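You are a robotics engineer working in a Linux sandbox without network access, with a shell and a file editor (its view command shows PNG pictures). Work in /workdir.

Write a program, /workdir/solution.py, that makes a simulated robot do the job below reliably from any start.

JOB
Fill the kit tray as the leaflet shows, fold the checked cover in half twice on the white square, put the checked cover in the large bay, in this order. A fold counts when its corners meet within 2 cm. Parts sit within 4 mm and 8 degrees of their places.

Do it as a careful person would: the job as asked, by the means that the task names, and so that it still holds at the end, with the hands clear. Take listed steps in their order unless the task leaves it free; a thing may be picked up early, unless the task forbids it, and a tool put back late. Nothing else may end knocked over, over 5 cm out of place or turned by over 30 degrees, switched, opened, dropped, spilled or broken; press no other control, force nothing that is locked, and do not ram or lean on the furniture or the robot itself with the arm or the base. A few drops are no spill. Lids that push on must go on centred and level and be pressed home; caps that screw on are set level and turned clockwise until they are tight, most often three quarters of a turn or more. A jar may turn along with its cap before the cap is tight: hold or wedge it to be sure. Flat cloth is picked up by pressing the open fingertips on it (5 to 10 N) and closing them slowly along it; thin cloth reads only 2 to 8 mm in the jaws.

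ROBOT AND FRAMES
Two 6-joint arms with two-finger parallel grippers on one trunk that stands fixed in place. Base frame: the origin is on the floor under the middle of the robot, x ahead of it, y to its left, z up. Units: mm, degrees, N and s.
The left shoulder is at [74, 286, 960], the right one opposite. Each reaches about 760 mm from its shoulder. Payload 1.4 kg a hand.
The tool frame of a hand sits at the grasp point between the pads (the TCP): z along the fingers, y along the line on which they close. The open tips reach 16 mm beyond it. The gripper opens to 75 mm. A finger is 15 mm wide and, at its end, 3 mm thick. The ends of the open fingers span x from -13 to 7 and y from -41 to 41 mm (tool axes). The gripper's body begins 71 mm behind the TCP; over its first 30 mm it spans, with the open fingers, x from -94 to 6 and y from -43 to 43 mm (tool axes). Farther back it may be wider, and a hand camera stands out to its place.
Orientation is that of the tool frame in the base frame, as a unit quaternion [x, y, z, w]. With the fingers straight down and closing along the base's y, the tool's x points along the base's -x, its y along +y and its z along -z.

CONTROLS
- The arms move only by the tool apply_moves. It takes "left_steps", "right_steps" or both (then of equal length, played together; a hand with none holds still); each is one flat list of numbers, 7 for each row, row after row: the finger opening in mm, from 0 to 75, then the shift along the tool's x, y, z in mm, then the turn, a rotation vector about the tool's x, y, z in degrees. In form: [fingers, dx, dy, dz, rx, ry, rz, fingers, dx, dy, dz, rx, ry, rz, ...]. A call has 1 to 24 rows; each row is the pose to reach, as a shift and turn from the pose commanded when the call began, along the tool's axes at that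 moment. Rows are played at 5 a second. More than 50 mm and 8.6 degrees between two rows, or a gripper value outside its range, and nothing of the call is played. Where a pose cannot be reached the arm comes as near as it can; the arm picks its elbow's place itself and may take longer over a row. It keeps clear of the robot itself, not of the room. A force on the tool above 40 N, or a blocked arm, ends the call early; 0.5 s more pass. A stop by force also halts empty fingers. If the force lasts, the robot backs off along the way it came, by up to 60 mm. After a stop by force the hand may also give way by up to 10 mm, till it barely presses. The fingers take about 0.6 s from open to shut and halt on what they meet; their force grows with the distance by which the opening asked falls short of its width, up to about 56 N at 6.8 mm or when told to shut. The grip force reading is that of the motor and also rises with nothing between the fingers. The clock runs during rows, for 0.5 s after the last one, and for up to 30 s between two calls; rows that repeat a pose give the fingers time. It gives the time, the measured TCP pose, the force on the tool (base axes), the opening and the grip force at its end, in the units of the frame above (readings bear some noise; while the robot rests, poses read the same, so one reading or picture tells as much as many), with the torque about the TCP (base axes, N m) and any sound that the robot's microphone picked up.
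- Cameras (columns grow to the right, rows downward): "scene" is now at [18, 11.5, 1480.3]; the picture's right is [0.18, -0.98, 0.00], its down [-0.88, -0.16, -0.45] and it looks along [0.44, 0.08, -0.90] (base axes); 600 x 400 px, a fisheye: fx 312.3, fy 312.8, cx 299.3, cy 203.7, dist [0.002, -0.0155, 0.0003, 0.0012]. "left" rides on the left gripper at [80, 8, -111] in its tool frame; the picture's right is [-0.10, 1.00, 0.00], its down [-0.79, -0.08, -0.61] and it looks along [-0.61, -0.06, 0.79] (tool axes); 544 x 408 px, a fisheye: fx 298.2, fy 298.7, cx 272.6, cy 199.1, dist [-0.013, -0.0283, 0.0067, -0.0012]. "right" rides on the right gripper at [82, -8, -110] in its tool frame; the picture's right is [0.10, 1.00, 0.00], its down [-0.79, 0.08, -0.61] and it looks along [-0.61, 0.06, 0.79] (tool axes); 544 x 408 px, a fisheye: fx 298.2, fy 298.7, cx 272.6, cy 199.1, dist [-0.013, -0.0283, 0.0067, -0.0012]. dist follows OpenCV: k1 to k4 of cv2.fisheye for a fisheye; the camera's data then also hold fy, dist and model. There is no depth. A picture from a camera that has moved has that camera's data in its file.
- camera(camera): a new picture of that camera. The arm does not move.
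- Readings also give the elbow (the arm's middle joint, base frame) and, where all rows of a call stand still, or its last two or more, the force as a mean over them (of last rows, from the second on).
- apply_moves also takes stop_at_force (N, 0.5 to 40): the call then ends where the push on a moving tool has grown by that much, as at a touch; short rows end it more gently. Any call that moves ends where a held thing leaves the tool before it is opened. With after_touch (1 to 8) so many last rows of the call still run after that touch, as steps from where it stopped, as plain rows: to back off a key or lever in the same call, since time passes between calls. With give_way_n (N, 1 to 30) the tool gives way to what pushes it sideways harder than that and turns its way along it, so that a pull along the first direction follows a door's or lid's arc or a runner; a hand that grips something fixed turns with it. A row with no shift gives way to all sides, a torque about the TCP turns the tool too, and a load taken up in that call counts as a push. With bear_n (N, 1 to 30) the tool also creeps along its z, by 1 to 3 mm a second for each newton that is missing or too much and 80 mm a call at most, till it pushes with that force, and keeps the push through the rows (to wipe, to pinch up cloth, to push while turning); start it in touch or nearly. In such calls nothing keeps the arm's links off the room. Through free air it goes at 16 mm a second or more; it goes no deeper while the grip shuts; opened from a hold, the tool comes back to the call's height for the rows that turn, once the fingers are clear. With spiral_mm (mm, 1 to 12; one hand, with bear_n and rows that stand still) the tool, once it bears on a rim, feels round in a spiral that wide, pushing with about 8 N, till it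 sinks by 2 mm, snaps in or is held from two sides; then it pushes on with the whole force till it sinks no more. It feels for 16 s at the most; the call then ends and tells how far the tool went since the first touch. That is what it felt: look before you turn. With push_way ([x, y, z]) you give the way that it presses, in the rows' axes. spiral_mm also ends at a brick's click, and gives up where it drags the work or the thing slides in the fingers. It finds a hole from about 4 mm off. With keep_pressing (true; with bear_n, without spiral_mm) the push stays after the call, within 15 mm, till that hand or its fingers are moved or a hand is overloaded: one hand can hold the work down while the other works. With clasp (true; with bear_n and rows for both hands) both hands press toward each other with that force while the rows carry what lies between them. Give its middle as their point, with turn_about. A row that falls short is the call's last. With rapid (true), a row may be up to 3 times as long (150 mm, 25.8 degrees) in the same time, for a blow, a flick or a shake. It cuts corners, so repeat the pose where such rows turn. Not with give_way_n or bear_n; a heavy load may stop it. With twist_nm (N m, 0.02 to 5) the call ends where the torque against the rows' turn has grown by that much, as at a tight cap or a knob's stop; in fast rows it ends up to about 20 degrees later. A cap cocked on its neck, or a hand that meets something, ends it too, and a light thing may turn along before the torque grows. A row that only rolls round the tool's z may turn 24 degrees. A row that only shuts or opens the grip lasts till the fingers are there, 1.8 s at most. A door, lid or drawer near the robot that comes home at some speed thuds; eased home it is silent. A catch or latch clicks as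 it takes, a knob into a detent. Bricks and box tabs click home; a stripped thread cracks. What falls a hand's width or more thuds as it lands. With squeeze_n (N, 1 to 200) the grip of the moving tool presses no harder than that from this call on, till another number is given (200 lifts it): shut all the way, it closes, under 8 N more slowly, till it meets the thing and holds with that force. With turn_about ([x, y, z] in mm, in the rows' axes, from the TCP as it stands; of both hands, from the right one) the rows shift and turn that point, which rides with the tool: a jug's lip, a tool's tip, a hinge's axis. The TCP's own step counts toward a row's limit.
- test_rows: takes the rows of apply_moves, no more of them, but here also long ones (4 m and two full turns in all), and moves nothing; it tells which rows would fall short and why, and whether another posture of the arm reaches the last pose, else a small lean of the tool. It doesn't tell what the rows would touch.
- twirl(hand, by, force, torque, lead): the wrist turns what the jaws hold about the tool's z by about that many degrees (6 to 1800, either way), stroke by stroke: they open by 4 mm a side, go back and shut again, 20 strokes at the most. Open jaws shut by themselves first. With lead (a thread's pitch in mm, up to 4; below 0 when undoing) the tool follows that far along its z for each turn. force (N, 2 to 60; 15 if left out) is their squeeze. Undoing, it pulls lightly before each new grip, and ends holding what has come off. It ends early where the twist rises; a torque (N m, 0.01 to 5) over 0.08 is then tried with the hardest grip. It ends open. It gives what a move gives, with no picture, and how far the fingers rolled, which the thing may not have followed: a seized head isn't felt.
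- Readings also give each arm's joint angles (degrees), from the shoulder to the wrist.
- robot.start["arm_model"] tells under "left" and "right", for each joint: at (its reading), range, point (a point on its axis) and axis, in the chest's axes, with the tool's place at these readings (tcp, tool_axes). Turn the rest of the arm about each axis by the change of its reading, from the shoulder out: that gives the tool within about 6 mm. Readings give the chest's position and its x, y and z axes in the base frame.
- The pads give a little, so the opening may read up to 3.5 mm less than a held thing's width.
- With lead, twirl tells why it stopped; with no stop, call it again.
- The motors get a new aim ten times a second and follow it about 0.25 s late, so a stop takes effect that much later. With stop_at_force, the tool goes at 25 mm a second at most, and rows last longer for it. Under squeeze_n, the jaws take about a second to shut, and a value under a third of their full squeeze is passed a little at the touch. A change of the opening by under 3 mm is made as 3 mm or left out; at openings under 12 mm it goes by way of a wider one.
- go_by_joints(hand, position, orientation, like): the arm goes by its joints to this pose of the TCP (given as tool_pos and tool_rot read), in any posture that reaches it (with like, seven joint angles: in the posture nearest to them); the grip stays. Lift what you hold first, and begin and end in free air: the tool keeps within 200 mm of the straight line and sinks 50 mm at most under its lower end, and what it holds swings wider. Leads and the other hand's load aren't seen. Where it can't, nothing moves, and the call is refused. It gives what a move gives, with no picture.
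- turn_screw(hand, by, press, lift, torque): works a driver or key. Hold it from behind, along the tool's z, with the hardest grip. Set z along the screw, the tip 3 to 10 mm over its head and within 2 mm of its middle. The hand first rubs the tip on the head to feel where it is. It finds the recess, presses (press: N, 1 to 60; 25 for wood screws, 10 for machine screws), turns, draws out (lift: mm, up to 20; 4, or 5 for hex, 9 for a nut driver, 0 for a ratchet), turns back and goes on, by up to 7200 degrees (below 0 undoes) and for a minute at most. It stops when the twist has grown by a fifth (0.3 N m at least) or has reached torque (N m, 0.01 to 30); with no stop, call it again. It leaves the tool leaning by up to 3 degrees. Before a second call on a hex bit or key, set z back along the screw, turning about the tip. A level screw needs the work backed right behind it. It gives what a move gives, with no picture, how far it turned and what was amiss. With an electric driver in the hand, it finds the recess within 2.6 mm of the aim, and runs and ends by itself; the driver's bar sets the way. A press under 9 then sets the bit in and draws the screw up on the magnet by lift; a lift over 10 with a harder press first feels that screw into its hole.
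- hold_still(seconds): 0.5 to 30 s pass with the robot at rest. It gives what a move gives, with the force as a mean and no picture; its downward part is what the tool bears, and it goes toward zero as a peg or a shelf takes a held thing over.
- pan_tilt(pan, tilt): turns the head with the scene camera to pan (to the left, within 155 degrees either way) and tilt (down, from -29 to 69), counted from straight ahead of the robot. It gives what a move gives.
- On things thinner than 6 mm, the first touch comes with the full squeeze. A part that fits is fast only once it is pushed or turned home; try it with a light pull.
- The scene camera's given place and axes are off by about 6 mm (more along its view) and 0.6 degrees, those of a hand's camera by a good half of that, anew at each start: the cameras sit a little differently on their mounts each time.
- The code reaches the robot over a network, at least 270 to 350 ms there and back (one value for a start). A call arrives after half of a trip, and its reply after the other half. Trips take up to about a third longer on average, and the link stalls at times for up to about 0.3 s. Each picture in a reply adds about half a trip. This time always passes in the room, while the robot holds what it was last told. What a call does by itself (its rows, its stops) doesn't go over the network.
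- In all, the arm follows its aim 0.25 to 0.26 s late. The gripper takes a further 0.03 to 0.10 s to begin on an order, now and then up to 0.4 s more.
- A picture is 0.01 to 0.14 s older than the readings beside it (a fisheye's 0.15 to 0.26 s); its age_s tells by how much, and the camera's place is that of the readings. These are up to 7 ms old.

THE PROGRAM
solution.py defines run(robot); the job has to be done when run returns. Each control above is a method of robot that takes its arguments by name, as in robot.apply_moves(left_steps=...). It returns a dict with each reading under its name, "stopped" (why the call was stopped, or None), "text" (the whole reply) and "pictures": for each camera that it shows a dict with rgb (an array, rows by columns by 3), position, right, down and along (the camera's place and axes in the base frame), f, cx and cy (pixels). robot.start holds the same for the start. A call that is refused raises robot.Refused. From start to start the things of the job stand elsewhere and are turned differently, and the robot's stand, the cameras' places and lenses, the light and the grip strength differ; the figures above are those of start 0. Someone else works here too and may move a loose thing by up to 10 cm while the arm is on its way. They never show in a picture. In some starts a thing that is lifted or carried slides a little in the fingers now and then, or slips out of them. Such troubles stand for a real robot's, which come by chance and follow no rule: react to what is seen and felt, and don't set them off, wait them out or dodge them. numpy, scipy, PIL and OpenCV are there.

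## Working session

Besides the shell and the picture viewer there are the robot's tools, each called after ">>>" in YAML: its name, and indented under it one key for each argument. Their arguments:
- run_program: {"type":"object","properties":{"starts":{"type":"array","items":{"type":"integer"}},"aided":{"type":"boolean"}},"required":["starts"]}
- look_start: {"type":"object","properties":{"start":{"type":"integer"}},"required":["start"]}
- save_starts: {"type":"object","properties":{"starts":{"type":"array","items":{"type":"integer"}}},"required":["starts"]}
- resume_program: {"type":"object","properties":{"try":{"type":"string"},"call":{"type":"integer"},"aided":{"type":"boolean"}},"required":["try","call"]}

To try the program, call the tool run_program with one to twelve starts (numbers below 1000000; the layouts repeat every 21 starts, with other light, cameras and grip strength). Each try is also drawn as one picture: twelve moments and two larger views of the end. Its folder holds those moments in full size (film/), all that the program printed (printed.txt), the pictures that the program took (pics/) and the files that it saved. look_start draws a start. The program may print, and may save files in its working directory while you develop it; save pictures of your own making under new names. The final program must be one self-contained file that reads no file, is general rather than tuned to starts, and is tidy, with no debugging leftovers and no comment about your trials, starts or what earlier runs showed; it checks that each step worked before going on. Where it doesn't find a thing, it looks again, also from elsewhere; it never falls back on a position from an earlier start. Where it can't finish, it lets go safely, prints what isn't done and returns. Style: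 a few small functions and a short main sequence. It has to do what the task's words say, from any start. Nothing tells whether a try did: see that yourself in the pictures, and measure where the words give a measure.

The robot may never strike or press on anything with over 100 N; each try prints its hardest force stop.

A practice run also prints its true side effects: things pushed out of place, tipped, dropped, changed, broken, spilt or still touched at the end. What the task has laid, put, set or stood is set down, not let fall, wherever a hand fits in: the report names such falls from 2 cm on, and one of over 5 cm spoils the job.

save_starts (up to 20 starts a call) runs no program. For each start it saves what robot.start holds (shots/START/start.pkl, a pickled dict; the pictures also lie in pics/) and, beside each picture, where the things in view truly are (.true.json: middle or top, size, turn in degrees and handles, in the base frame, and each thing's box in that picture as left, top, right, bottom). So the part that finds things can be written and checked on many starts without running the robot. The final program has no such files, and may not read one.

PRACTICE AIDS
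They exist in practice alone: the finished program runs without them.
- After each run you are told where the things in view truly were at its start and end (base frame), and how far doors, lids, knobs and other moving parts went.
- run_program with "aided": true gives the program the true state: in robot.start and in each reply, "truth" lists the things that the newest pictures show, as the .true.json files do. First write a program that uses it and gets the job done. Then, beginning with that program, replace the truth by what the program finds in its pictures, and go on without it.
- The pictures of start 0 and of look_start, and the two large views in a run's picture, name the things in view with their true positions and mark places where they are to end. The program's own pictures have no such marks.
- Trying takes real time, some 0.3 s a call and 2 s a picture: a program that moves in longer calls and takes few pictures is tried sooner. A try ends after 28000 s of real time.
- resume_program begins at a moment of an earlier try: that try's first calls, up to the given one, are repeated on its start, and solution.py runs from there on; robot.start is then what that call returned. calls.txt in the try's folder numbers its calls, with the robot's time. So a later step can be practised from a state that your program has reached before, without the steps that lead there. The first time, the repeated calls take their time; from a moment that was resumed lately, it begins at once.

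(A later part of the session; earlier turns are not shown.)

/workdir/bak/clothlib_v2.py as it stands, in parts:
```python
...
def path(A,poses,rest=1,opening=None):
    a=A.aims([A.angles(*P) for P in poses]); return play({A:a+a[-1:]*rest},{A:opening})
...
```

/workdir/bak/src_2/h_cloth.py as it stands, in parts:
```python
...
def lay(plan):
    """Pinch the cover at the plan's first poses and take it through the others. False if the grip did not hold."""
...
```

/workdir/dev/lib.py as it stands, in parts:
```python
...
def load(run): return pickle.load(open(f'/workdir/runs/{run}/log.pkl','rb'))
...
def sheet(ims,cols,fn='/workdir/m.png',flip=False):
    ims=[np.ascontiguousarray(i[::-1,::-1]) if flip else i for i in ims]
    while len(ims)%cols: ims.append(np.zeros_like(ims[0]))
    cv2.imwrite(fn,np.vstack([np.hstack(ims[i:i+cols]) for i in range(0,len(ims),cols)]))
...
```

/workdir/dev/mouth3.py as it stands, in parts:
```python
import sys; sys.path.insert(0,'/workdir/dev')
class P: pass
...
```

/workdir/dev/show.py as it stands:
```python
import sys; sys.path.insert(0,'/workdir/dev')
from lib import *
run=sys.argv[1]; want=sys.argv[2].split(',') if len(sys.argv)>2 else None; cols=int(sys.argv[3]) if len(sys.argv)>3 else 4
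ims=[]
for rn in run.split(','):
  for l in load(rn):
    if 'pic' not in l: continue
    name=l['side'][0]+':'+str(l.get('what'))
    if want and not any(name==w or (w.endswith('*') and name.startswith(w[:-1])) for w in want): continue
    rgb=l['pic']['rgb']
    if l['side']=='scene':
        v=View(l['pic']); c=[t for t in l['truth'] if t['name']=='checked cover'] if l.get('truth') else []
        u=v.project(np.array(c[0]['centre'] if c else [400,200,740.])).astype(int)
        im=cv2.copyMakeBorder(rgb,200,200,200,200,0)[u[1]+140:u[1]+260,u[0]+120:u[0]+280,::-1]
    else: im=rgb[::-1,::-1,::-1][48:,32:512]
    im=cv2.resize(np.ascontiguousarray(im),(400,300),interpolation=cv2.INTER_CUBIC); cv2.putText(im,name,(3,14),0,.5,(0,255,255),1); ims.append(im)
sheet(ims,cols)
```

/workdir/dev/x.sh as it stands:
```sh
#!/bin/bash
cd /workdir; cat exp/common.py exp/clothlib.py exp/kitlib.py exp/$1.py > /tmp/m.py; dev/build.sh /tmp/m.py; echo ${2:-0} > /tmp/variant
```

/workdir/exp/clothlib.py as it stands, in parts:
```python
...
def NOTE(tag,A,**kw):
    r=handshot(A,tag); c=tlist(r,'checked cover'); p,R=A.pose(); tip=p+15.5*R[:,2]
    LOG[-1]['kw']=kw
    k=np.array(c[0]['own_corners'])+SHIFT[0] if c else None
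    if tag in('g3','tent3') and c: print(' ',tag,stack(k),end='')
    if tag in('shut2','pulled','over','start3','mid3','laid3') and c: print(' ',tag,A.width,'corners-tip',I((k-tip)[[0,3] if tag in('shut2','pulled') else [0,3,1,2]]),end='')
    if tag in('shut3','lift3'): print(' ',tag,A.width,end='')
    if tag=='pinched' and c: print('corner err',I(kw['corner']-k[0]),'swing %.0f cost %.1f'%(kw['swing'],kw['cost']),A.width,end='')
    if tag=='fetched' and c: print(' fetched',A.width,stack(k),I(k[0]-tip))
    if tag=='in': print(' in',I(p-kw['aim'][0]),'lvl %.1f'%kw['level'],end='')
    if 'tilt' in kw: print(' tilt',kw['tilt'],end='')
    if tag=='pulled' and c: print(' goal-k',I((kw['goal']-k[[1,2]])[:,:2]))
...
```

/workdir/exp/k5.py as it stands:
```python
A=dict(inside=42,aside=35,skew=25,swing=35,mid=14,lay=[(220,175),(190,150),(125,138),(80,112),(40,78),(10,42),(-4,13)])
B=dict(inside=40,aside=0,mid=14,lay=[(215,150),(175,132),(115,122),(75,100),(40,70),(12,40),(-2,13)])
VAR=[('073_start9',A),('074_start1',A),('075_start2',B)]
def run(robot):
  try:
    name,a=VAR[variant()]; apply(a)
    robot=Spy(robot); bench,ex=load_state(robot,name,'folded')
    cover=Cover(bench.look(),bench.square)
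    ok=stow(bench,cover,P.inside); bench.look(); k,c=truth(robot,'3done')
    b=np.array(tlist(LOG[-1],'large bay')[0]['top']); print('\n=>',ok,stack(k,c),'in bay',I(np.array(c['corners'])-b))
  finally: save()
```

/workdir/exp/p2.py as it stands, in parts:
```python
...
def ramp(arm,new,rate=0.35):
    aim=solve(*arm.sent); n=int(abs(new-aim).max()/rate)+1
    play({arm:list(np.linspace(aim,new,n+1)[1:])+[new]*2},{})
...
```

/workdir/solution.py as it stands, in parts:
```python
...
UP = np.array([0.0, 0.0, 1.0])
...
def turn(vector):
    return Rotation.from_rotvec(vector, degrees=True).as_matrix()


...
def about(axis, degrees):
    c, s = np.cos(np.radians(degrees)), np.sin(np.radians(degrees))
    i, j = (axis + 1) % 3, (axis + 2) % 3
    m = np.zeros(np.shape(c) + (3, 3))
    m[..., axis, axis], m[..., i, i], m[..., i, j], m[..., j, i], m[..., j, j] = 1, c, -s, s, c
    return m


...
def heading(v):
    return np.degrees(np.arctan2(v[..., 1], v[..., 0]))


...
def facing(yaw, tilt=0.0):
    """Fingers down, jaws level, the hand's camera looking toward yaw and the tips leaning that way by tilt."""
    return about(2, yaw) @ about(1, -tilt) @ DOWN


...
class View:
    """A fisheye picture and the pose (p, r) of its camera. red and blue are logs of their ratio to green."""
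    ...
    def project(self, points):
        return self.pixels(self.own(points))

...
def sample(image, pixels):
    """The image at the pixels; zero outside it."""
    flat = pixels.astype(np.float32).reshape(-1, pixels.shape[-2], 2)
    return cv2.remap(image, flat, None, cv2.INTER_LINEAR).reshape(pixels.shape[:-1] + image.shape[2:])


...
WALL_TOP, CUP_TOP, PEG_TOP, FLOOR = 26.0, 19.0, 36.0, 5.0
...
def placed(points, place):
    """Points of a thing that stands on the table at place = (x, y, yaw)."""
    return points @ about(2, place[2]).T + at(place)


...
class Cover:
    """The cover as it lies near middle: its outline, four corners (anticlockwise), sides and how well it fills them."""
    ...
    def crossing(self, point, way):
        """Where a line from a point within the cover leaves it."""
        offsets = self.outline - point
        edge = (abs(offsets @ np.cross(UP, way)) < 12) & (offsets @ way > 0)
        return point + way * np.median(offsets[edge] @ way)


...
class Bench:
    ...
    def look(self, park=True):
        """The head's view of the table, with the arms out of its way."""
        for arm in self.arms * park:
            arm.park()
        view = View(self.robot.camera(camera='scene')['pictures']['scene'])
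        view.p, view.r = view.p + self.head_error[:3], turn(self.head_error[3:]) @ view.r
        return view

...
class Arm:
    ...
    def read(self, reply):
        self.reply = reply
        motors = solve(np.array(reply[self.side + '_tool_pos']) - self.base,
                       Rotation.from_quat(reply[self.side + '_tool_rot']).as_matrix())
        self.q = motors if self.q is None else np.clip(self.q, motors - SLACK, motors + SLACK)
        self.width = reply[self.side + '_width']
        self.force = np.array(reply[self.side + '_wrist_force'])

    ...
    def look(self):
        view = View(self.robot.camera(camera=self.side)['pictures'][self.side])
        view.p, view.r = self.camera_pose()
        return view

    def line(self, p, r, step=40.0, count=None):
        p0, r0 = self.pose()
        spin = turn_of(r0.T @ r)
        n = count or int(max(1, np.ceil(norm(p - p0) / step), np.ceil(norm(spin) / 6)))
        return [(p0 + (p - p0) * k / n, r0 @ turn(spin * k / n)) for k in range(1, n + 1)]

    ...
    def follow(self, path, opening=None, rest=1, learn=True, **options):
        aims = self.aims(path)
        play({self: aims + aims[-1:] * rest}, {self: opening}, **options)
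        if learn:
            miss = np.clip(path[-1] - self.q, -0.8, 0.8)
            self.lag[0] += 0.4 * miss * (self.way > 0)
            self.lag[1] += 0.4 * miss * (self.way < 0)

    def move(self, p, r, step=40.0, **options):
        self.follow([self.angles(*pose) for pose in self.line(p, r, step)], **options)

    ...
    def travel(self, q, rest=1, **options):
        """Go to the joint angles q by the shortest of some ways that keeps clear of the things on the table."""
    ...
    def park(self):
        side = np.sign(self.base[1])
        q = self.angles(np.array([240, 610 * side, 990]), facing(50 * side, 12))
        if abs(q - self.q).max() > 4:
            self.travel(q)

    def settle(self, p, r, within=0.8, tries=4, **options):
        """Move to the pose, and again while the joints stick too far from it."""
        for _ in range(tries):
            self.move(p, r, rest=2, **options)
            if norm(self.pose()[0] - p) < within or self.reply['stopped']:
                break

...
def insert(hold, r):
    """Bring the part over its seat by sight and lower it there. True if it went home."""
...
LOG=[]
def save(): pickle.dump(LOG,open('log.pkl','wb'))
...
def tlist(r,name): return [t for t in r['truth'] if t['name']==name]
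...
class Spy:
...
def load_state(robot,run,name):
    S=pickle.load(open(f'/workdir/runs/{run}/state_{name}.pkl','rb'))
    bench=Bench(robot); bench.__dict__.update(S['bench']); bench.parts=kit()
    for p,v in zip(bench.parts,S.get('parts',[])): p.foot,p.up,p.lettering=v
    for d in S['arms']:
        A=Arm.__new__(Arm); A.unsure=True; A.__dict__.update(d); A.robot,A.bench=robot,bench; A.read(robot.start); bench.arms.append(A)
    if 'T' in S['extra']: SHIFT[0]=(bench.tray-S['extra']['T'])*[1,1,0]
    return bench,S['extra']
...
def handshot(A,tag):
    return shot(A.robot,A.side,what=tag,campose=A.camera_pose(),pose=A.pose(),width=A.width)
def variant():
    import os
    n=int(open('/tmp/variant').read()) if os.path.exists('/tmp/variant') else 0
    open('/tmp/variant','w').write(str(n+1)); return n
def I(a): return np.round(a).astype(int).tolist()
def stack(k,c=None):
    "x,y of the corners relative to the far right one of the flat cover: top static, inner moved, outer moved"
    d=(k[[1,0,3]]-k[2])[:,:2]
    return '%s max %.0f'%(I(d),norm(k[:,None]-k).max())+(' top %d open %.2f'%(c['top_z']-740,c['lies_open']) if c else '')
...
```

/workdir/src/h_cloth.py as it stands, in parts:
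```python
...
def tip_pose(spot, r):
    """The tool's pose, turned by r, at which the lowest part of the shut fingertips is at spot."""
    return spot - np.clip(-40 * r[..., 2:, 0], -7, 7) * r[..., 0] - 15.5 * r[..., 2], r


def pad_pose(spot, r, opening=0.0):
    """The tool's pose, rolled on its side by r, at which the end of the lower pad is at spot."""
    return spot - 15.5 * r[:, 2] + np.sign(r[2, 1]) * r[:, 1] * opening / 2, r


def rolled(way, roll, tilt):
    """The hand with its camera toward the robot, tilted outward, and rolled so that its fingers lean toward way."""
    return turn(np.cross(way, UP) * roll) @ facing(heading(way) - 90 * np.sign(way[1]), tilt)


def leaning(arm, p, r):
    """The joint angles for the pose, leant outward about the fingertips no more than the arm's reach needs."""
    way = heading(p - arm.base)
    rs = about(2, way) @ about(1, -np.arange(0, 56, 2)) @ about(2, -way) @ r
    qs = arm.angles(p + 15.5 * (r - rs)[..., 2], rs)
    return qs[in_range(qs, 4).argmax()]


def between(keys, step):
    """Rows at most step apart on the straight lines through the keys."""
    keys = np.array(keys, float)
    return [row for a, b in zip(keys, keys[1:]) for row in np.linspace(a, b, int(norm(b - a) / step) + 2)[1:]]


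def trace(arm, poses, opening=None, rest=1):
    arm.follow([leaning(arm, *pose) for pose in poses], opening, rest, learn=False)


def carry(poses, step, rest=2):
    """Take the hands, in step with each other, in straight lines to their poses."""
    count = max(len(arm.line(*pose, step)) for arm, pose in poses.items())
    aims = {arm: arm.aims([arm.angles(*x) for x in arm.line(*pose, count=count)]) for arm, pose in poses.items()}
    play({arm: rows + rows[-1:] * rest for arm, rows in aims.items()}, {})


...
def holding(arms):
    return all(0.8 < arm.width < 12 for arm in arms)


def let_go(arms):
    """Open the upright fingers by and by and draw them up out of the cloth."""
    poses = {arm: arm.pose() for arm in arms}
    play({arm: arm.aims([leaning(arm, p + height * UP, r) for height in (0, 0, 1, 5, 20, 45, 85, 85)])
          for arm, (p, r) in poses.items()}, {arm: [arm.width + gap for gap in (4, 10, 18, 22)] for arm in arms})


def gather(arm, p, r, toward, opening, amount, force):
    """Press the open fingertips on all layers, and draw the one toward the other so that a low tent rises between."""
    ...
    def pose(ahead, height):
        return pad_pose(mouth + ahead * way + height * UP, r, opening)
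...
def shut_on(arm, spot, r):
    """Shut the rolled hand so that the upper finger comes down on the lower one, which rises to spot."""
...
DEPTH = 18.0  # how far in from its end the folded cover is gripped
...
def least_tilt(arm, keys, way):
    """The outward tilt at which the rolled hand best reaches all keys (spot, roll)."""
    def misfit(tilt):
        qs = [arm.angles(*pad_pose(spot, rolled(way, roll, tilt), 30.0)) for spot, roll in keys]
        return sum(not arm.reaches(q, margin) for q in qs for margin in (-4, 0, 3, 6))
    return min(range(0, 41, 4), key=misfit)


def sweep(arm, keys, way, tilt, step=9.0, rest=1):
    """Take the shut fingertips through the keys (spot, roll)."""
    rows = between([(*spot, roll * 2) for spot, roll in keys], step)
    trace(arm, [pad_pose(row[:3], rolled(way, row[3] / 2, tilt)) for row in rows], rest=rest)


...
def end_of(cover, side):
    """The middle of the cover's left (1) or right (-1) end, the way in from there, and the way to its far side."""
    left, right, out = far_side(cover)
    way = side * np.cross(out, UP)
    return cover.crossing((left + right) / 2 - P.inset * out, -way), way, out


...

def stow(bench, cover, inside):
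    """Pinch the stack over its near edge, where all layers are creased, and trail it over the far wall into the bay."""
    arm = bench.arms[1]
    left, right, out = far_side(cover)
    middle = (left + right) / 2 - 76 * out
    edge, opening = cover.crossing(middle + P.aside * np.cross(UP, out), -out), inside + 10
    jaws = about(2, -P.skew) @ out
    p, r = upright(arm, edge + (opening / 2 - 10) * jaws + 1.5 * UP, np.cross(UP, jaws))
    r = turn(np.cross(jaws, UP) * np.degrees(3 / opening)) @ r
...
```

>>> resume_program:
  try: "075_start2"
  call: 106
  aided: true

```text
start 2: the program ran to its end; ended at 323 s after 27 calls; force stops 0; side effects: none; picture: runs/119_start2/film.png
truly, at the start (base frame, mm): thread spool middle [500.0, -15.0, 768.0], turned 65.0 degrees; thread spool middle [560.0, -70.0, 768.0], turned -77.0 degrees; braid reel middle [584.0, 31.0, 760.0], turned 19.0 degrees; needle tube middle [577.0, 160.0, 769.0], turned 54.0 degrees; button tin middle [470.0, 76.0, 760.0], turned 22.0 degrees; pincushion middle [583.0, -137.0, 763.0], turned 15.0 degrees; checked cover middle [362.0, 318.0, 741.0], its own corners [[232.0, 498.0, 741.0], [184.0, 200.0, 742.0], [483.0, 145.0, 741.0], [531.0, 444.0, 741.0]], 100% lying open; white square top [385.0, 290.0, 740.0], turned -90.0 degrees; large bay top [325.0, -140.0, 745.0], turned -90.0 degrees; leaflet middle [738.0, 162.0, 873.0], turned -89.0 degrees; kit tray middle [325.0, -75.0, 758.0], turned -90.0 degrees
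truly, at the end (base frame, mm): thread spool middle [500.0, -15.0, 768.0], turned 65.0 degrees; thread spool middle [560.0, -70.0, 768.0], turned -77.0 degrees; braid reel middle [584.0, 31.0, 760.0], turned 19.0 degrees; needle tube middle [577.0, 160.0, 769.0], turned 54.0 degrees; button tin middle [470.0, 76.0, 760.0], turned 22.0 degrees; pincushion middle [583.0, -137.0, 763.0], turned 15.0 degrees; checked cover middle [332.0, -160.0, 754.0], its own corners [[400.0, -232.0, 748.0], [415.0, -213.0, 746.0], [412.0, -229.0, 746.0], [401.0, -230.0, 747.0]], 25% lying open; white square top [385.0, 290.0, 740.0], turned -90.0 degrees; large bay top [325.0, -140.0, 745.0], turned -90.0 degrees
{'inside': 40, 'aside': 0, 'mid': 14, 'lay': [(215, 150), (175, 132), (115, 122), (75, 100), (40, 70), (12, 40), (-2, 13)]}
## 9 <module>>run>stow>gather>play stopped in row 17 (right hand): the arm was blocked; the commanded pose is now the measure []
## 10 <module>>run>stow>gather>play stopped in row 7 (right hand): the arm was blocked; the commanded pose is now the measured []
## 11 <module>>run>stow>gather>play stopped in row 7 (right hand): the arm was blocked; the commanded pose is now the measured []
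  shut3 3.1 tilt 44  lift3 3.1  start3 3.1 corners-tip [[-8, -75, -109], [-23, -65, -122], [-25, -55, -141], [-23, -64, -136]]  mid3 3.1 corners-tip [[32, -84, -102], [39, -80, -109], [48, -64, -122], [44, -79, -121]]  laid3 3.1 corners-tip [[100, -90, -15], [104, -88, -16], [120, -70, -17], [116, -86, -17]]
=> True [[3, 16], [-12, -3], [-11, -1]] max 24 top 50 open 0.25 in bay [[75, 59, 11], [-65, 30, 15], [-70, -84, 18], [87, -89, 1]]
```

```bash
cd /workdir; cp src/h_cloth.py bak/h_cloth_apinch.py; cat > exp/m3.py <<'E'
VAR=[('073_start9',dict(inside=35,at=28)),('074_start1',dict(inside=28,at=20)),('075_start2',dict(inside=45,at=28))]
def run(robot):
  try:
    name,a=VAR[variant()]; print(a)
    robot=Spy(robot); bench,ex=load_state(robot,name,'folded'); H,A=bench.arms
    cover=Cover(bench.look(),bench.square)
    mouth,way,out=end_of(cover,-1); w=a['inside']+10
    near=cover.crossing(cover.crossing(mouth+40*way-45*out,-way)+a['at']*way,-out)
    p,r=tip_pose(near+(w/2-10)*out+1.5*UP,facing(heading(-way),25)); r=turn(np.cross(out,UP)*np.degrees(2/w))@r
    gather(H,p,r,out,w,w+8,10.); p=p+out*w/2; print('w',H.width,'pinch from mouth',I([(near+a['inside']*out-mouth)@out,(near-mouth)@way]))
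    R=rolled(way,60,10); pk=pad_pose(mouth-50*way+25*UP+25*out,R,60.)
    A.travel(leaning(A,pk[0]+40*UP,R),opening=60.); A.move(*pk,rest=3); last=(0,0)
    for key in ((0,30),(-8,45),(-15,60),(-35,60)):
        trace(H,[(p+x*out+h*UP,r) for x,h in between([last,key],8)],rest=2); last=key
        rr=handshot(A,'%d,%d'%key); LOG[-1]['kw']=dict(mouth=mouth+key[0]*out,way=way,out=out); c=tlist(rr,'checked cover')
        print(key,H.width,stack(np.array(c[0]['own_corners'])) if c else '')
  finally: save()
E
cat > dev/mouth4.py <<'E'
import sys; sys.path.insert(0,'/workdir/dev')
class P: pass
from lib import *
ims=[]
for run in sys.argv[1].split(','):
    for l in load(run):
        if 'mouth' in l.get('kw',{}) and 'out' in l['kw']:
            v=View(l['pic']); v.p,v.r=l['campose']; k=l['kw']
            g=k['mouth']+np.arange(-90,70,.4)[None,:,None]*k['out']+np.arange(85,-15,-.4)[:,None,None]*UP
            im=sample(v.rgb,v.project(g))[...,::-1].astype(np.uint8).copy()
            cv2.line(im,(206,212),(244,212),(0,0,255),1); cv2.line(im,(206,112),(244,112),(0,0,255),1); cv2.putText(im,run[:3]+' '+l['what'],(3,14),0,.5,(0,0,255),1); ims.append(im)
sheet(ims,int(sys.argv[2]))
E
dev/x.sh m3; python3 -m py_compile solution.py && echo ok
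```

```text
1676 solution.py
ok
```

>>> resume_program:
  try: "073_start9"
  call: 107
  aided: true

```text
start 9: the program ran to its end; ended at 299 s after 19 calls; force stops 0; side effects: ck cover is still touched; picture: runs/120_start9/film.png
truly, at the start (base frame, mm): thread spool middle [698.0, -395.0, 768.0], turned 22.0 degrees; thread spool middle [553.0, -143.0, 768.0], turned -168.0 degrees; braid reel middle [395.0, -449.0, 760.0], turned -39.0 degrees; needle tube middle [520.0, -239.0, 769.0], turned -92.0 degrees; button tin middle [634.0, 46.0, 760.0], turned 123.0 degrees; pincushion middle [612.0, -322.0, 763.0], turned -173.0 degrees; checked cover middle [429.0, 167.0, 741.0], its own corners [[261.0, 311.0, 741.0], [285.0, 10.0, 742.0], [588.0, 28.0, 741.0], [564.0, 330.0, 741.0]], 100% lying open; white square top [435.0, 140.0, 740.0], turned -90.0 degrees; large bay top [375.0, -290.0, 745.0], turned -90.0 degrees; kit tray middle [375.0, -225.0, 758.0], turned -90.0 degrees
truly, at the end (base frame, mm): thread spool middle [698.0, -395.0, 768.0], turned 22.0 degrees; thread spool middle [553.0, -143.0, 768.0], turned -168.0 degrees; button tin middle [634.0, 46.0, 760.0], turned 123.0 degrees; checked cover middle [343.0, 152.0, 755.0], its own corners [[365.0, 60.0, 741.0], [431.0, 97.0, 741.0], [434.0, 95.0, 742.0], [381.0, 65.0, 741.0]], 26% lying open; white square top [435.0, 140.0, 740.0], turned -90.0 degrees; large bay top [375.0, -290.0, 745.0], turned -90.0 degrees; kit tray middle [375.0, -225.0, 758.0], turned -90.0 degrees; leaflet middle [788.0, 68.0, 873.0], turned -93.0 degrees
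{'inside': 35, 'at': 28}
w 6.1 pinch from mouth [-35, 22]
(0, 30) 2.5 [[-3, 2], [-9, -6], [1, -2]] max 11
(-8, 45) 2.5 [[-3, 2], [-23, -16], [-9, -8]] max 28
(-15, 60) 2.5 [[-3, 2], [-44, -27], [-28, -19]] max 52
(-35, 60) 2.5 [[-3, 2], [-69, -35], [-53, -30]] max 77
```

>>> resume_program:
  try: "074_start1"
  call: 107
  aided: true

```text
start 1: the program ran to its end; ended at 306 s after 20 calls; force stops 0; side effects: ck cover is still touched; picture: runs/121_start1/film.png
truly, at the start (base frame, mm): thread spool middle [525.0, -154.0, 768.0], turned -146.0 degrees; thread spool middle [674.0, -300.0, 768.0], turned -95.0 degrees; braid reel middle [589.0, -328.0, 760.0], turned -99.0 degrees; needle tube middle [514.0, -433.0, 769.0], turned -73.0 degrees; button tin middle [587.0, -66.0, 760.0], turned 68.0 degrees; pincushion middle [568.0, -243.0, 763.0], turned 92.0 degrees; checked cover middle [466.0, 197.0, 741.0], its own corners [[303.0, 347.0, 741.0], [316.0, 45.0, 742.0], [620.0, 53.0, 741.0], [606.0, 355.0, 741.0]], 100% lying open; white square top [435.0, 190.0, 740.0], turned -90.0 degrees; large bay top [375.0, -240.0, 745.0], turned -90.0 degrees; kit tray middle [375.0, -175.0, 758.0], turned -90.0 degrees
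truly, at the end (base frame, mm): thread spool middle [525.0, -154.0, 768.0], turned -146.0 degrees; thread spool middle [674.0, -300.0, 768.0], turned -95.0 degrees; button tin middle [587.0, -66.0, 760.0], turned 68.0 degrees; checked cover middle [315.0, 197.0, 762.0], its own corners [[381.0, 127.0, 745.0], [374.0, 122.0, 741.0], [376.0, 118.0, 742.0], [376.0, 124.0, 744.0]], 22% lying open; white square top [435.0, 190.0, 740.0], turned -90.0 degrees; large bay top [375.0, -240.0, 745.0], turned -90.0 degrees; kit tray middle [375.0, -175.0, 758.0], turned -90.0 degrees; leaflet middle [767.0, 108.0, 873.0], turned -91.0 degrees
{'inside': 28, 'at': 20}
w 4.1 pinch from mouth [-41, 14]
(0, 30) 4.1 [[-3, 3], [2, 7], [-1, 5]] max 8
(-8, 45) 4.1 [[-3, 3], [3, 8], [-2, 5]] max 9
(-15, 60) 4.1 [[-2, 4], [4, 9], [-1, 5]] max 10
(-35, 60) 4.1 [[-2, 4], [5, 9], [0, 6]] max 11
```

>>> resume_program:
  try: "075_start2"
  call: 106
  aided: true

```text
start 2: the program ran to its end; ended at 298 s after 19 calls; force stops 0; side effects: ck cover is still touched; picture: runs/122_start2/film.png
truly, at the start (base frame, mm): thread spool middle [500.0, -15.0, 768.0], turned 65.0 degrees; thread spool middle [560.0, -70.0, 768.0], turned -77.0 degrees; braid reel middle [584.0, 31.0, 760.0], turned 19.0 degrees; needle tube middle [577.0, 160.0, 769.0], turned 54.0 degrees; button tin middle [470.0, 76.0, 760.0], turned 22.0 degrees; pincushion middle [583.0, -137.0, 763.0], turned 15.0 degrees; checked cover middle [362.0, 318.0, 741.0], its own corners [[232.0, 498.0, 741.0], [184.0, 200.0, 742.0], [483.0, 145.0, 741.0], [531.0, 444.0, 741.0]], 100% lying open; white square top [385.0, 290.0, 740.0], turned -90.0 degrees; large bay top [325.0, -140.0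, 745.0], turned -90.0 degrees; leaflet middle [738.0, 162.0, 873.0], turned -89.0 degrees; kit tray middle [325.0, -75.0, 758.0], turned -90.0 degrees
truly, at the end (base frame, mm): thread spool middle [500.0, -15.0, 768.0], turned 65.0 degrees; thread spool middle [560.0, -70.0, 768.0], turned -77.0 degrees; braid reel middle [584.0, 31.0, 760.0], turned 19.0 degrees; needle tube middle [577.0, 160.0, 769.0], turned 54.0 degrees; button tin middle [470.0, 76.0, 760.0], turned 22.0 degrees; pincushion middle [583.0, -137.0, 763.0], turned 15.0 degrees; checked cover middle [327.0, 303.0, 772.0], its own corners [[375.0, 231.0, 744.0], [388.0, 237.0, 741.0], [389.0, 235.0, 742.0], [381.0, 238.0, 744.0]], 19% lying open; white square top [385.0, 290.0, 740.0], turned -90.0 degrees; large bay top [325.0, -140.0, 745.0], turned -90.0 degrees; kit tray middle [325.0, -75.0, 758.0], turned -90.0 degrees; leaflet middle [738.0, 162.0, 873.0], turned -89.0 degrees
{'inside': 45, 'at': 28}
w 3.4 pinch from mouth [-23, 22]
(0, 30) 3.4 [[-4, 1], [-5, -8], [2, 1]] max 12
(-8, 45) 3.4 [[-2, 3], [-9, -7], [-2, 1]] max 13
(-15, 60) 3.4 [[-2, 2], [-14, -5], [-7, 3]] max 15
(-35, 60) 3.4 [[-1, 2], [-14, -4], [-8, 3]] max 15
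```

```bash
cd /workdir; rm -f m.png; python3 dev/mouth4.py 120_start9,121_start1,122_start2 4
```

```text
(no output)
```

View /workdir/m.png

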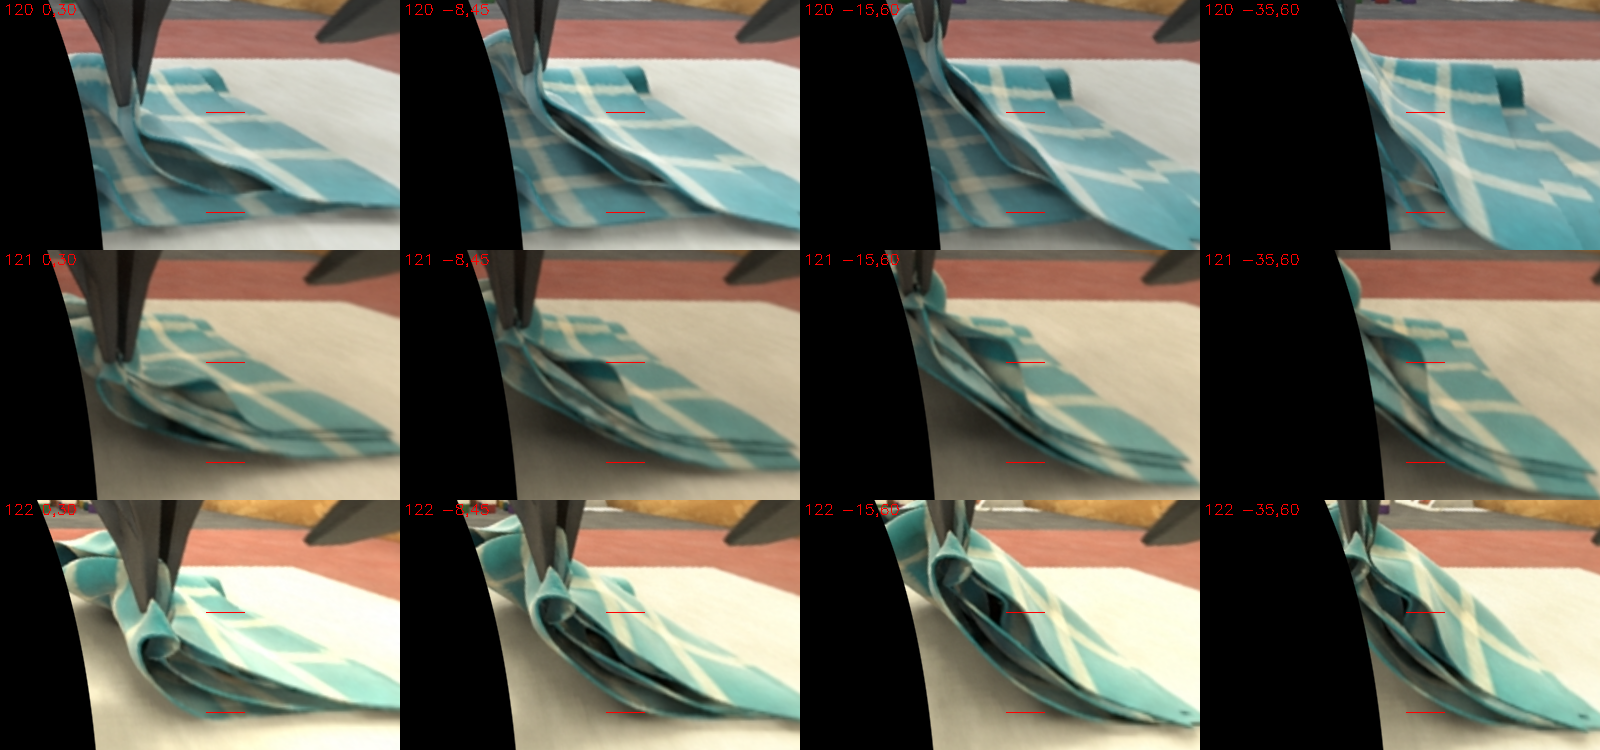

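```bash
cd /workdir; python3 - <<'E'
s=open('src/h_cloth.py').read()
a=s.index('def stow')
s=s[:a]+'''def lift_corner(arm, near, way, out, inside):
    """Pinch the cover over its creased edge at near, and lift it there so that its end becomes a ramp."""
    opening = inside + P.outside
    p, r = tip_pose(near + (inside - opening / 2) * out + 1.5 * UP, facing(heading(-way), 25))
    r = turn(np.cross(out, UP) * np.degrees(P.drop / opening)) @ r
    gather(arm, p, r, out, opening, opening + 8, 10.0)
    p = p + out * opening / 2
    trace(arm, [(p + height * UP, r) for height in np.arange(4, P.lift + 1, 8)], rest=2)
    return p, r


def take_stack(bench, cover):
    """The left hand lifts the stack's near right corner; the right one goes under its open end there and grips it."""
    helper, arm = bench.arms
    mouth, way, out = end_of(cover, -1)
    near = cover.crossing(cover.crossing(mouth + 40 * way - 45 * out, -way) + P.at * way, -out)
    p, r = lift_corner(helper, near, way, out, P.inside)
    mouth = near + (P.inside + P.behind) * out - P.at * way
    tilt = least_tilt(arm, [(mouth - 25 * way + 5 * UP, 60), (mouth + DEPTH * way + 200 * UP, 20)], way)
    hand, grip = rolled(way, 60, tilt), mouth + P.depth3 * way + P.along * out
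    peek = pad_pose(mouth - 50 * way + 20 * out + 25 * UP, hand, P.gap3)
    arm.travel(leaning(arm, peek[0] + 40 * UP, hand), opening=P.gap3)
    arm.move(*peek, rest=3)
    NOTE('peek3', arm, mouth=mouth, way=way, out=out, w=helper.width)
    arm.settle(*pad_pose(mouth - 22 * way + 4 * UP, hand, P.gap3), 1.5, 3)
    trace(arm, [pad_pose(mouth + ahead * way + 3 * UP, hand, P.gap3) for ahead in np.arange(-18, P.depth3 + 2, 4)], rest=2)
    NOTE('in3', arm)
    carry({helper: (p - P.pull * out + P.low * UP, r), arm: pad_pose(grip + 5 * UP, hand, P.gap3)}, 5)
    NOTE('on3', arm)
    shut_on(arm, grip + P.rise3 * UP, hand)
    NOTE('held3', arm)
    let_go([helper])
    helper.park()
    return grip, way, tilt


def stow(bench, cover):
    """Take the stack by its open end and trail it into the bay."""
    arm = bench.arms[1]
    grip, way, tilt = take_stack(bench, cover)
    NOTE('shut3', arm, tilt=tilt)
    sweep(arm, [(grip + ahead * way + height * UP, roll) for ahead, height, roll in
                ((0, 15, 60), (14, 45, 35), (42, 80, 15), (70, 120, 10), (70, 160, 10), (50, 215, 10))], way, tilt, 12, rest=2)
    NOTE('hang3', arm)
    way, length = about(2, bench.tray[2] + P.yaw)[:, 1], 150 - P.depth3
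    bay = placed(np.array([75 - P.inset3, -65, FLOOR]), bench.tray)
    keys = [(bay + ahead * way + height * UP, roll) for ahead, height, roll in P.lay(length)]
    tilt = least_tilt(arm, keys[-2:], way)
    arm.follow([leaning(arm, *pose) for pose in arm.line(*pad_pose(keys[0][0], rolled(way, keys[0][1], tilt)), 25)], rest=4)
    sweep(arm, keys[:4], way, tilt)
    NOTE('mid3', arm)
    sweep(arm, keys[3:], way, tilt)
    NOTE('laid3', arm, tilt=tilt)
    held = holding([arm])
    p, r = arm.pose()
    steps = [(0, 0, 6), (0, 0, 12), (0, 1, 18), (6, 6, 20), (14, 16, 20), (22, 30, 20), (30, 50, 20), (35, 90, 20)]
    trace(arm, [(p - back * way + height * UP, r) for back, height, _ in steps], [width for *_, width in steps])
    return held
'''
open('src/h_cloth.py','w').write(s)
import re
s=open('exp/clothlib.py').read()
s=re.sub(r"    lay=.*","    lay=staticmethod(lambda n:[(85,n+75,0),(68,n+12,0),(38,n-18,0),(5,n-50,0),(-25,n-82,5),(75-n+4,20,20),(75-n,14,30)])\n    inside=26; outside=12; drop=3.5; lift=60; at=20; behind=26; along=15; pull=15; low=30; gap3=66.; yaw=-3; rise3=15; inset3=62; depth3=22",s)
s=s.replace("'start3','mid3','laid3')","'hang3','laid3')").replace("    if tag in('shut3','lift3'): print(' ',tag,A.width,end='')","    if tag in('peek3','in3','on3','held3','shut3'): print(' ',tag,kw.get('w',A.width),stack(k) if c else '',I(k[2]-tip) if c and tag=='shut3' else '')")
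open('exp/clothlib.py','w').write(s)
s=open('exp/k5.py').read()
s="VAR=[('073_start9',{}),('074_start1',{}),('075_start2',{})]\n"+s[s.index('def run'):].replace(',P.inside','')
open('exp/k5.py','w').write(s)
E
dev/x.sh k5; python3 -m py_compile solution.py && echo ok
```

```text
1696 solution.py
ok
```

>>> resume_program:
  try: "073_start9"
  call: 107
  aided: true

```text
start 9: the program ran to its end; ended at 340 s after 37 calls; force stops 0; side effects: none; picture: runs/123_start9/film.png
truly, at the start (base frame, mm): thread spool middle [698.0, -395.0, 768.0], turned 22.0 degrees; thread spool middle [553.0, -143.0, 768.0], turned -168.0 degrees; braid reel middle [395.0, -449.0, 760.0], turned -39.0 degrees; needle tube middle [520.0, -239.0, 769.0], turned -92.0 degrees; button tin middle [634.0, 46.0, 760.0], turned 123.0 degrees; pincushion middle [612.0, -322.0, 763.0], turned -173.0 degrees; checked cover middle [429.0, 167.0, 741.0], its own corners [[261.0, 311.0, 741.0], [285.0, 10.0, 742.0], [588.0, 28.0, 741.0], [564.0, 330.0, 741.0]], 100% lying open; white square top [435.0, 140.0, 740.0], turned -90.0 degrees; large bay top [375.0, -290.0, 745.0], turned -90.0 degrees; kit tray middle [375.0, -225.0, 758.0], turned -90.0 degrees
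truly, at the end (base frame, mm): thread spool middle [698.0, -395.0, 768.0], turned 22.0 degrees; thread spool middle [553.0, -143.0, 768.0], turned -168.0 degrees; braid reel middle [395.0, -449.0, 760.0], turned -39.0 degrees; needle tube middle [520.0, -239.0, 769.0], turned -92.0 degrees; button tin middle [634.0, 46.0, 760.0], turned 123.0 degrees; pincushion middle [612.0, -322.0, 763.0], turned -173.0 degrees; checked cover middle [383.0, -303.0, 753.0], its own corners [[452.0, -358.0, 751.0], [456.0, -372.0, 746.0], [464.0, -372.0, 747.0], [458.0, -362.0, 749.0]], 26% lying open; white square top [435.0, 140.0, 740.0], turned -90.0 degrees; large bay top [375.0, -290.0, 745.0], turned -90.0 degrees; fabric roll middle [380.0, 905.0, 775.0], turned -90.0 degrees; fabric roll middle [455.0, 905.0, 775.0], turned -90.0 degrees; fabric roll middle [380.0, 980.0, 775.0], turned -90.0 degrees
{}
  peek3 7.9 [[-3, 2], [-8, 0], [-3, -1]] max 9 
  in3 65.9 [[-4, 2], [-7, 0], [-2, -1]] max 8 
  on3 65.9 [[-5, 2], [-17, -2], [-11, -3]] max 18 
  held3 4.0 [[-5, 2], [-18, 0], [-11, -1]] max 19 
  shut3 4.0 [[-4, 2], [-17, 0], [-10, -1]] max 19 [82, -11, -10]
 tilt 0  hang3 4.0 corners-tip [[62, -2, 19], [68, -13, 17], [73, -22, 9], [78, -19, 12]]  laid3 4.0 corners-tip [[64, -11, 4], [70, -15, 2], [66, -28, -9], [73, -28, -6]] tilt 0
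=> True [[-8, 0], [-12, 14], [-6, 10]] max 19 top 42 open 0.26 in bay [[67, 67, 3], [-79, 34, 15], [-39, -96, 29], [89, -82, 2]]
```

>>> resume_program:
  try: "074_start1"
  call: 107
  aided: true

```text
start 1: the program ran to its end; ended at 357 s after 37 calls; force stops 1, the hardest at 40 N; side effects: none; picture: runs/124_start1/film.png
truly, at the start (base frame, mm): thread spool middle [525.0, -154.0, 768.0], turned -146.0 degrees; thread spool middle [674.0, -300.0, 768.0], turned -95.0 degrees; braid reel middle [589.0, -328.0, 760.0], turned -99.0 degrees; needle tube middle [514.0, -433.0, 769.0], turned -73.0 degrees; button tin middle [587.0, -66.0, 760.0], turned 68.0 degrees; pincushion middle [568.0, -243.0, 763.0], turned 92.0 degrees; checked cover middle [466.0, 197.0, 741.0], its own corners [[303.0, 347.0, 741.0], [316.0, 45.0, 742.0], [620.0, 53.0, 741.0], [606.0, 355.0, 741.0]], 100% lying open; white square top [435.0, 190.0, 740.0], turned -90.0 degrees; large bay top [375.0, -240.0, 745.0], turned -90.0 degrees; kit tray middle [375.0, -175.0, 758.0], turned -90.0 degrees
truly, at the end (base frame, mm): thread spool middle [525.0, -154.0, 768.0], turned -146.0 degrees; thread spool middle [674.0, -300.0, 768.0], turned -95.0 degrees; braid reel middle [589.0, -328.0, 760.0], turned -99.0 degrees; needle tube middle [514.0, -433.0, 769.0], turned -73.0 degrees; button tin middle [587.0, -66.0, 760.0], turned 68.0 degrees; pincushion middle [568.0, -243.0, 763.0], turned 92.0 degrees; checked cover middle [376.0, -250.0, 753.0], its own corners [[446.0, -313.0, 750.0], [441.0, -322.0, 746.0], [442.0, -326.0, 747.0], [438.0, -318.0, 749.0]], 25% lying open; white square top [435.0, 190.0, 740.0], turned -90.0 degrees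; large bay top [375.0, -240.0, 745.0], turned -90.0 degrees; fabric roll middle [380.0, 955.0, 775.0], turned -90.0 degrees
{}
  peek3 3.7 [[-2, 4], [3, 8], [-3, 5]] max 9 
## 14 take_stack>settle>move>follow>play stopped in row 3 (right hand): the force on the tool passed its limit at 40 N (the reading []
  in3 65.5 [[-3, 3], [3, 8], [-3, 4]] max 9 
  on3 65.9 [[-2, 3], [1, 9], [-4, 5]] max 9 
  held3 4.4 [[-2, 3], [1, 10], [-5, 7]] max 13 
  shut3 4.4 [[-2, 4], [1, 10], [-5, 7]] max 10 [60, -19, 4]
 tilt 4  hang3 4.4 corners-tip [[54, 2, 24], [48, -5, 23], [47, -20, 19], [52, -14, 25]]  laid3 4.4 corners-tip [[60, -10, 11], [55, -11, 11], [53, -26, 0], [57, -23, 8]] tilt 0
=> True [[-1, 4], [4, 13], [-4, 8]] max 14 top 35 open 0.25 in bay [[71, 66, 2], [-79, 50, 5], [-65, -73, 10], [67, -86, 2]]
```

>>> resume_program:
  try: "075_start2"
  call: 106
  aided: true

```text
start 2: the program ran to its end; ended at 348 s after 36 calls; force stops 0; side effects: none; picture: runs/125_start2/film.png
truly, at the start (base frame, mm): thread spool middle [500.0, -15.0, 768.0], turned 65.0 degrees; thread spool middle [560.0, -70.0, 768.0], turned -77.0 degrees; braid reel middle [584.0, 31.0, 760.0], turned 19.0 degrees; needle tube middle [577.0, 160.0, 769.0], turned 54.0 degrees; button tin middle [470.0, 76.0, 760.0], turned 22.0 degrees; pincushion middle [583.0, -137.0, 763.0], turned 15.0 degrees; checked cover middle [362.0, 318.0, 741.0], its own corners [[232.0, 498.0, 741.0], [184.0, 200.0, 742.0], [483.0, 145.0, 741.0], [531.0, 444.0, 741.0]], 100% lying open; white square top [385.0, 290.0, 740.0], turned -90.0 degrees; large bay top [325.0, -140.0, 745.0], turned -90.0 degrees; leaflet middle [738.0, 162.0, 873.0], turned -89.0 degrees; kit tray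 middle [325.0, -75.0, 758.0], turned -90.0 degrees
truly, at the end (base frame, mm): thread spool middle [500.0, -15.0, 768.0], turned 65.0 degrees; thread spool middle [560.0, -70.0, 768.0], turned -77.0 degrees; braid reel middle [584.0, 31.0, 760.0], turned 19.0 degrees; needle tube middle [577.0, 160.0, 769.0], turned 54.0 degrees; button tin middle [470.0, 76.0, 760.0], turned 22.0 degrees; pincushion middle [583.0, -137.0, 763.0], turned 15.0 degrees; checked cover middle [326.0, -153.0, 751.0], its own corners [[387.0, -223.0, 751.0], [394.0, -225.0, 746.0], [397.0, -226.0, 747.0], [396.0, -220.0, 750.0]], 26% lying open; white square top [385.0, 290.0, 740.0], turned -90.0 degrees; large bay top [325.0, -140.0, 745.0], turned -90.0 degrees
{}
  peek3 3.4 [[-5, 2], [-13, -8], [-2, 0]] max 16 
  in3 66.0 [[-5, 1], [-9, -8], [-1, 0]] max 12 
  on3 66.0 [[-4, 2], [-12, -6], [-2, 1]] max 16 
  held3 4.3 [[-4, 2], [-13, -5], [-2, 1]] max 18 
  shut3 4.3 [[-3, 2], [-13, -5], [-2, 1]] max 19 [71, -17, -1]
 tilt 0  hang3 4.3 corners-tip [[46, -23, 30], [53, -31, 16], [49, -36, 9], [55, -36, 15]]  laid3 4.3 corners-tip [[55, -18, 15], [62, -23, 2], [58, -27, -2], [62, -28, 3]] tilt 0
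=> True [[-3, 1], [-10, 3], [-1, 6]] max 11 top 34 open 0.26 in bay [[77, 63, 9], [-74, 45, 16], [-62, -93, 20], [72, -86, 2]]
```

```bash
cd /workdir; rm -f m.png; python3 dev/show.py 123_start9,124_start1,125_start2 'r:peek3,r:in3,r:held3,r:laid3,s:3done' 5; sed -n '120,123p' runs/124_start1/calls.txt | cut -c1-200
```

```text
120 297.7 s camera
121 299.4 s apply_moves
122 302.9 s apply_moves
123 303.3 s camera
```

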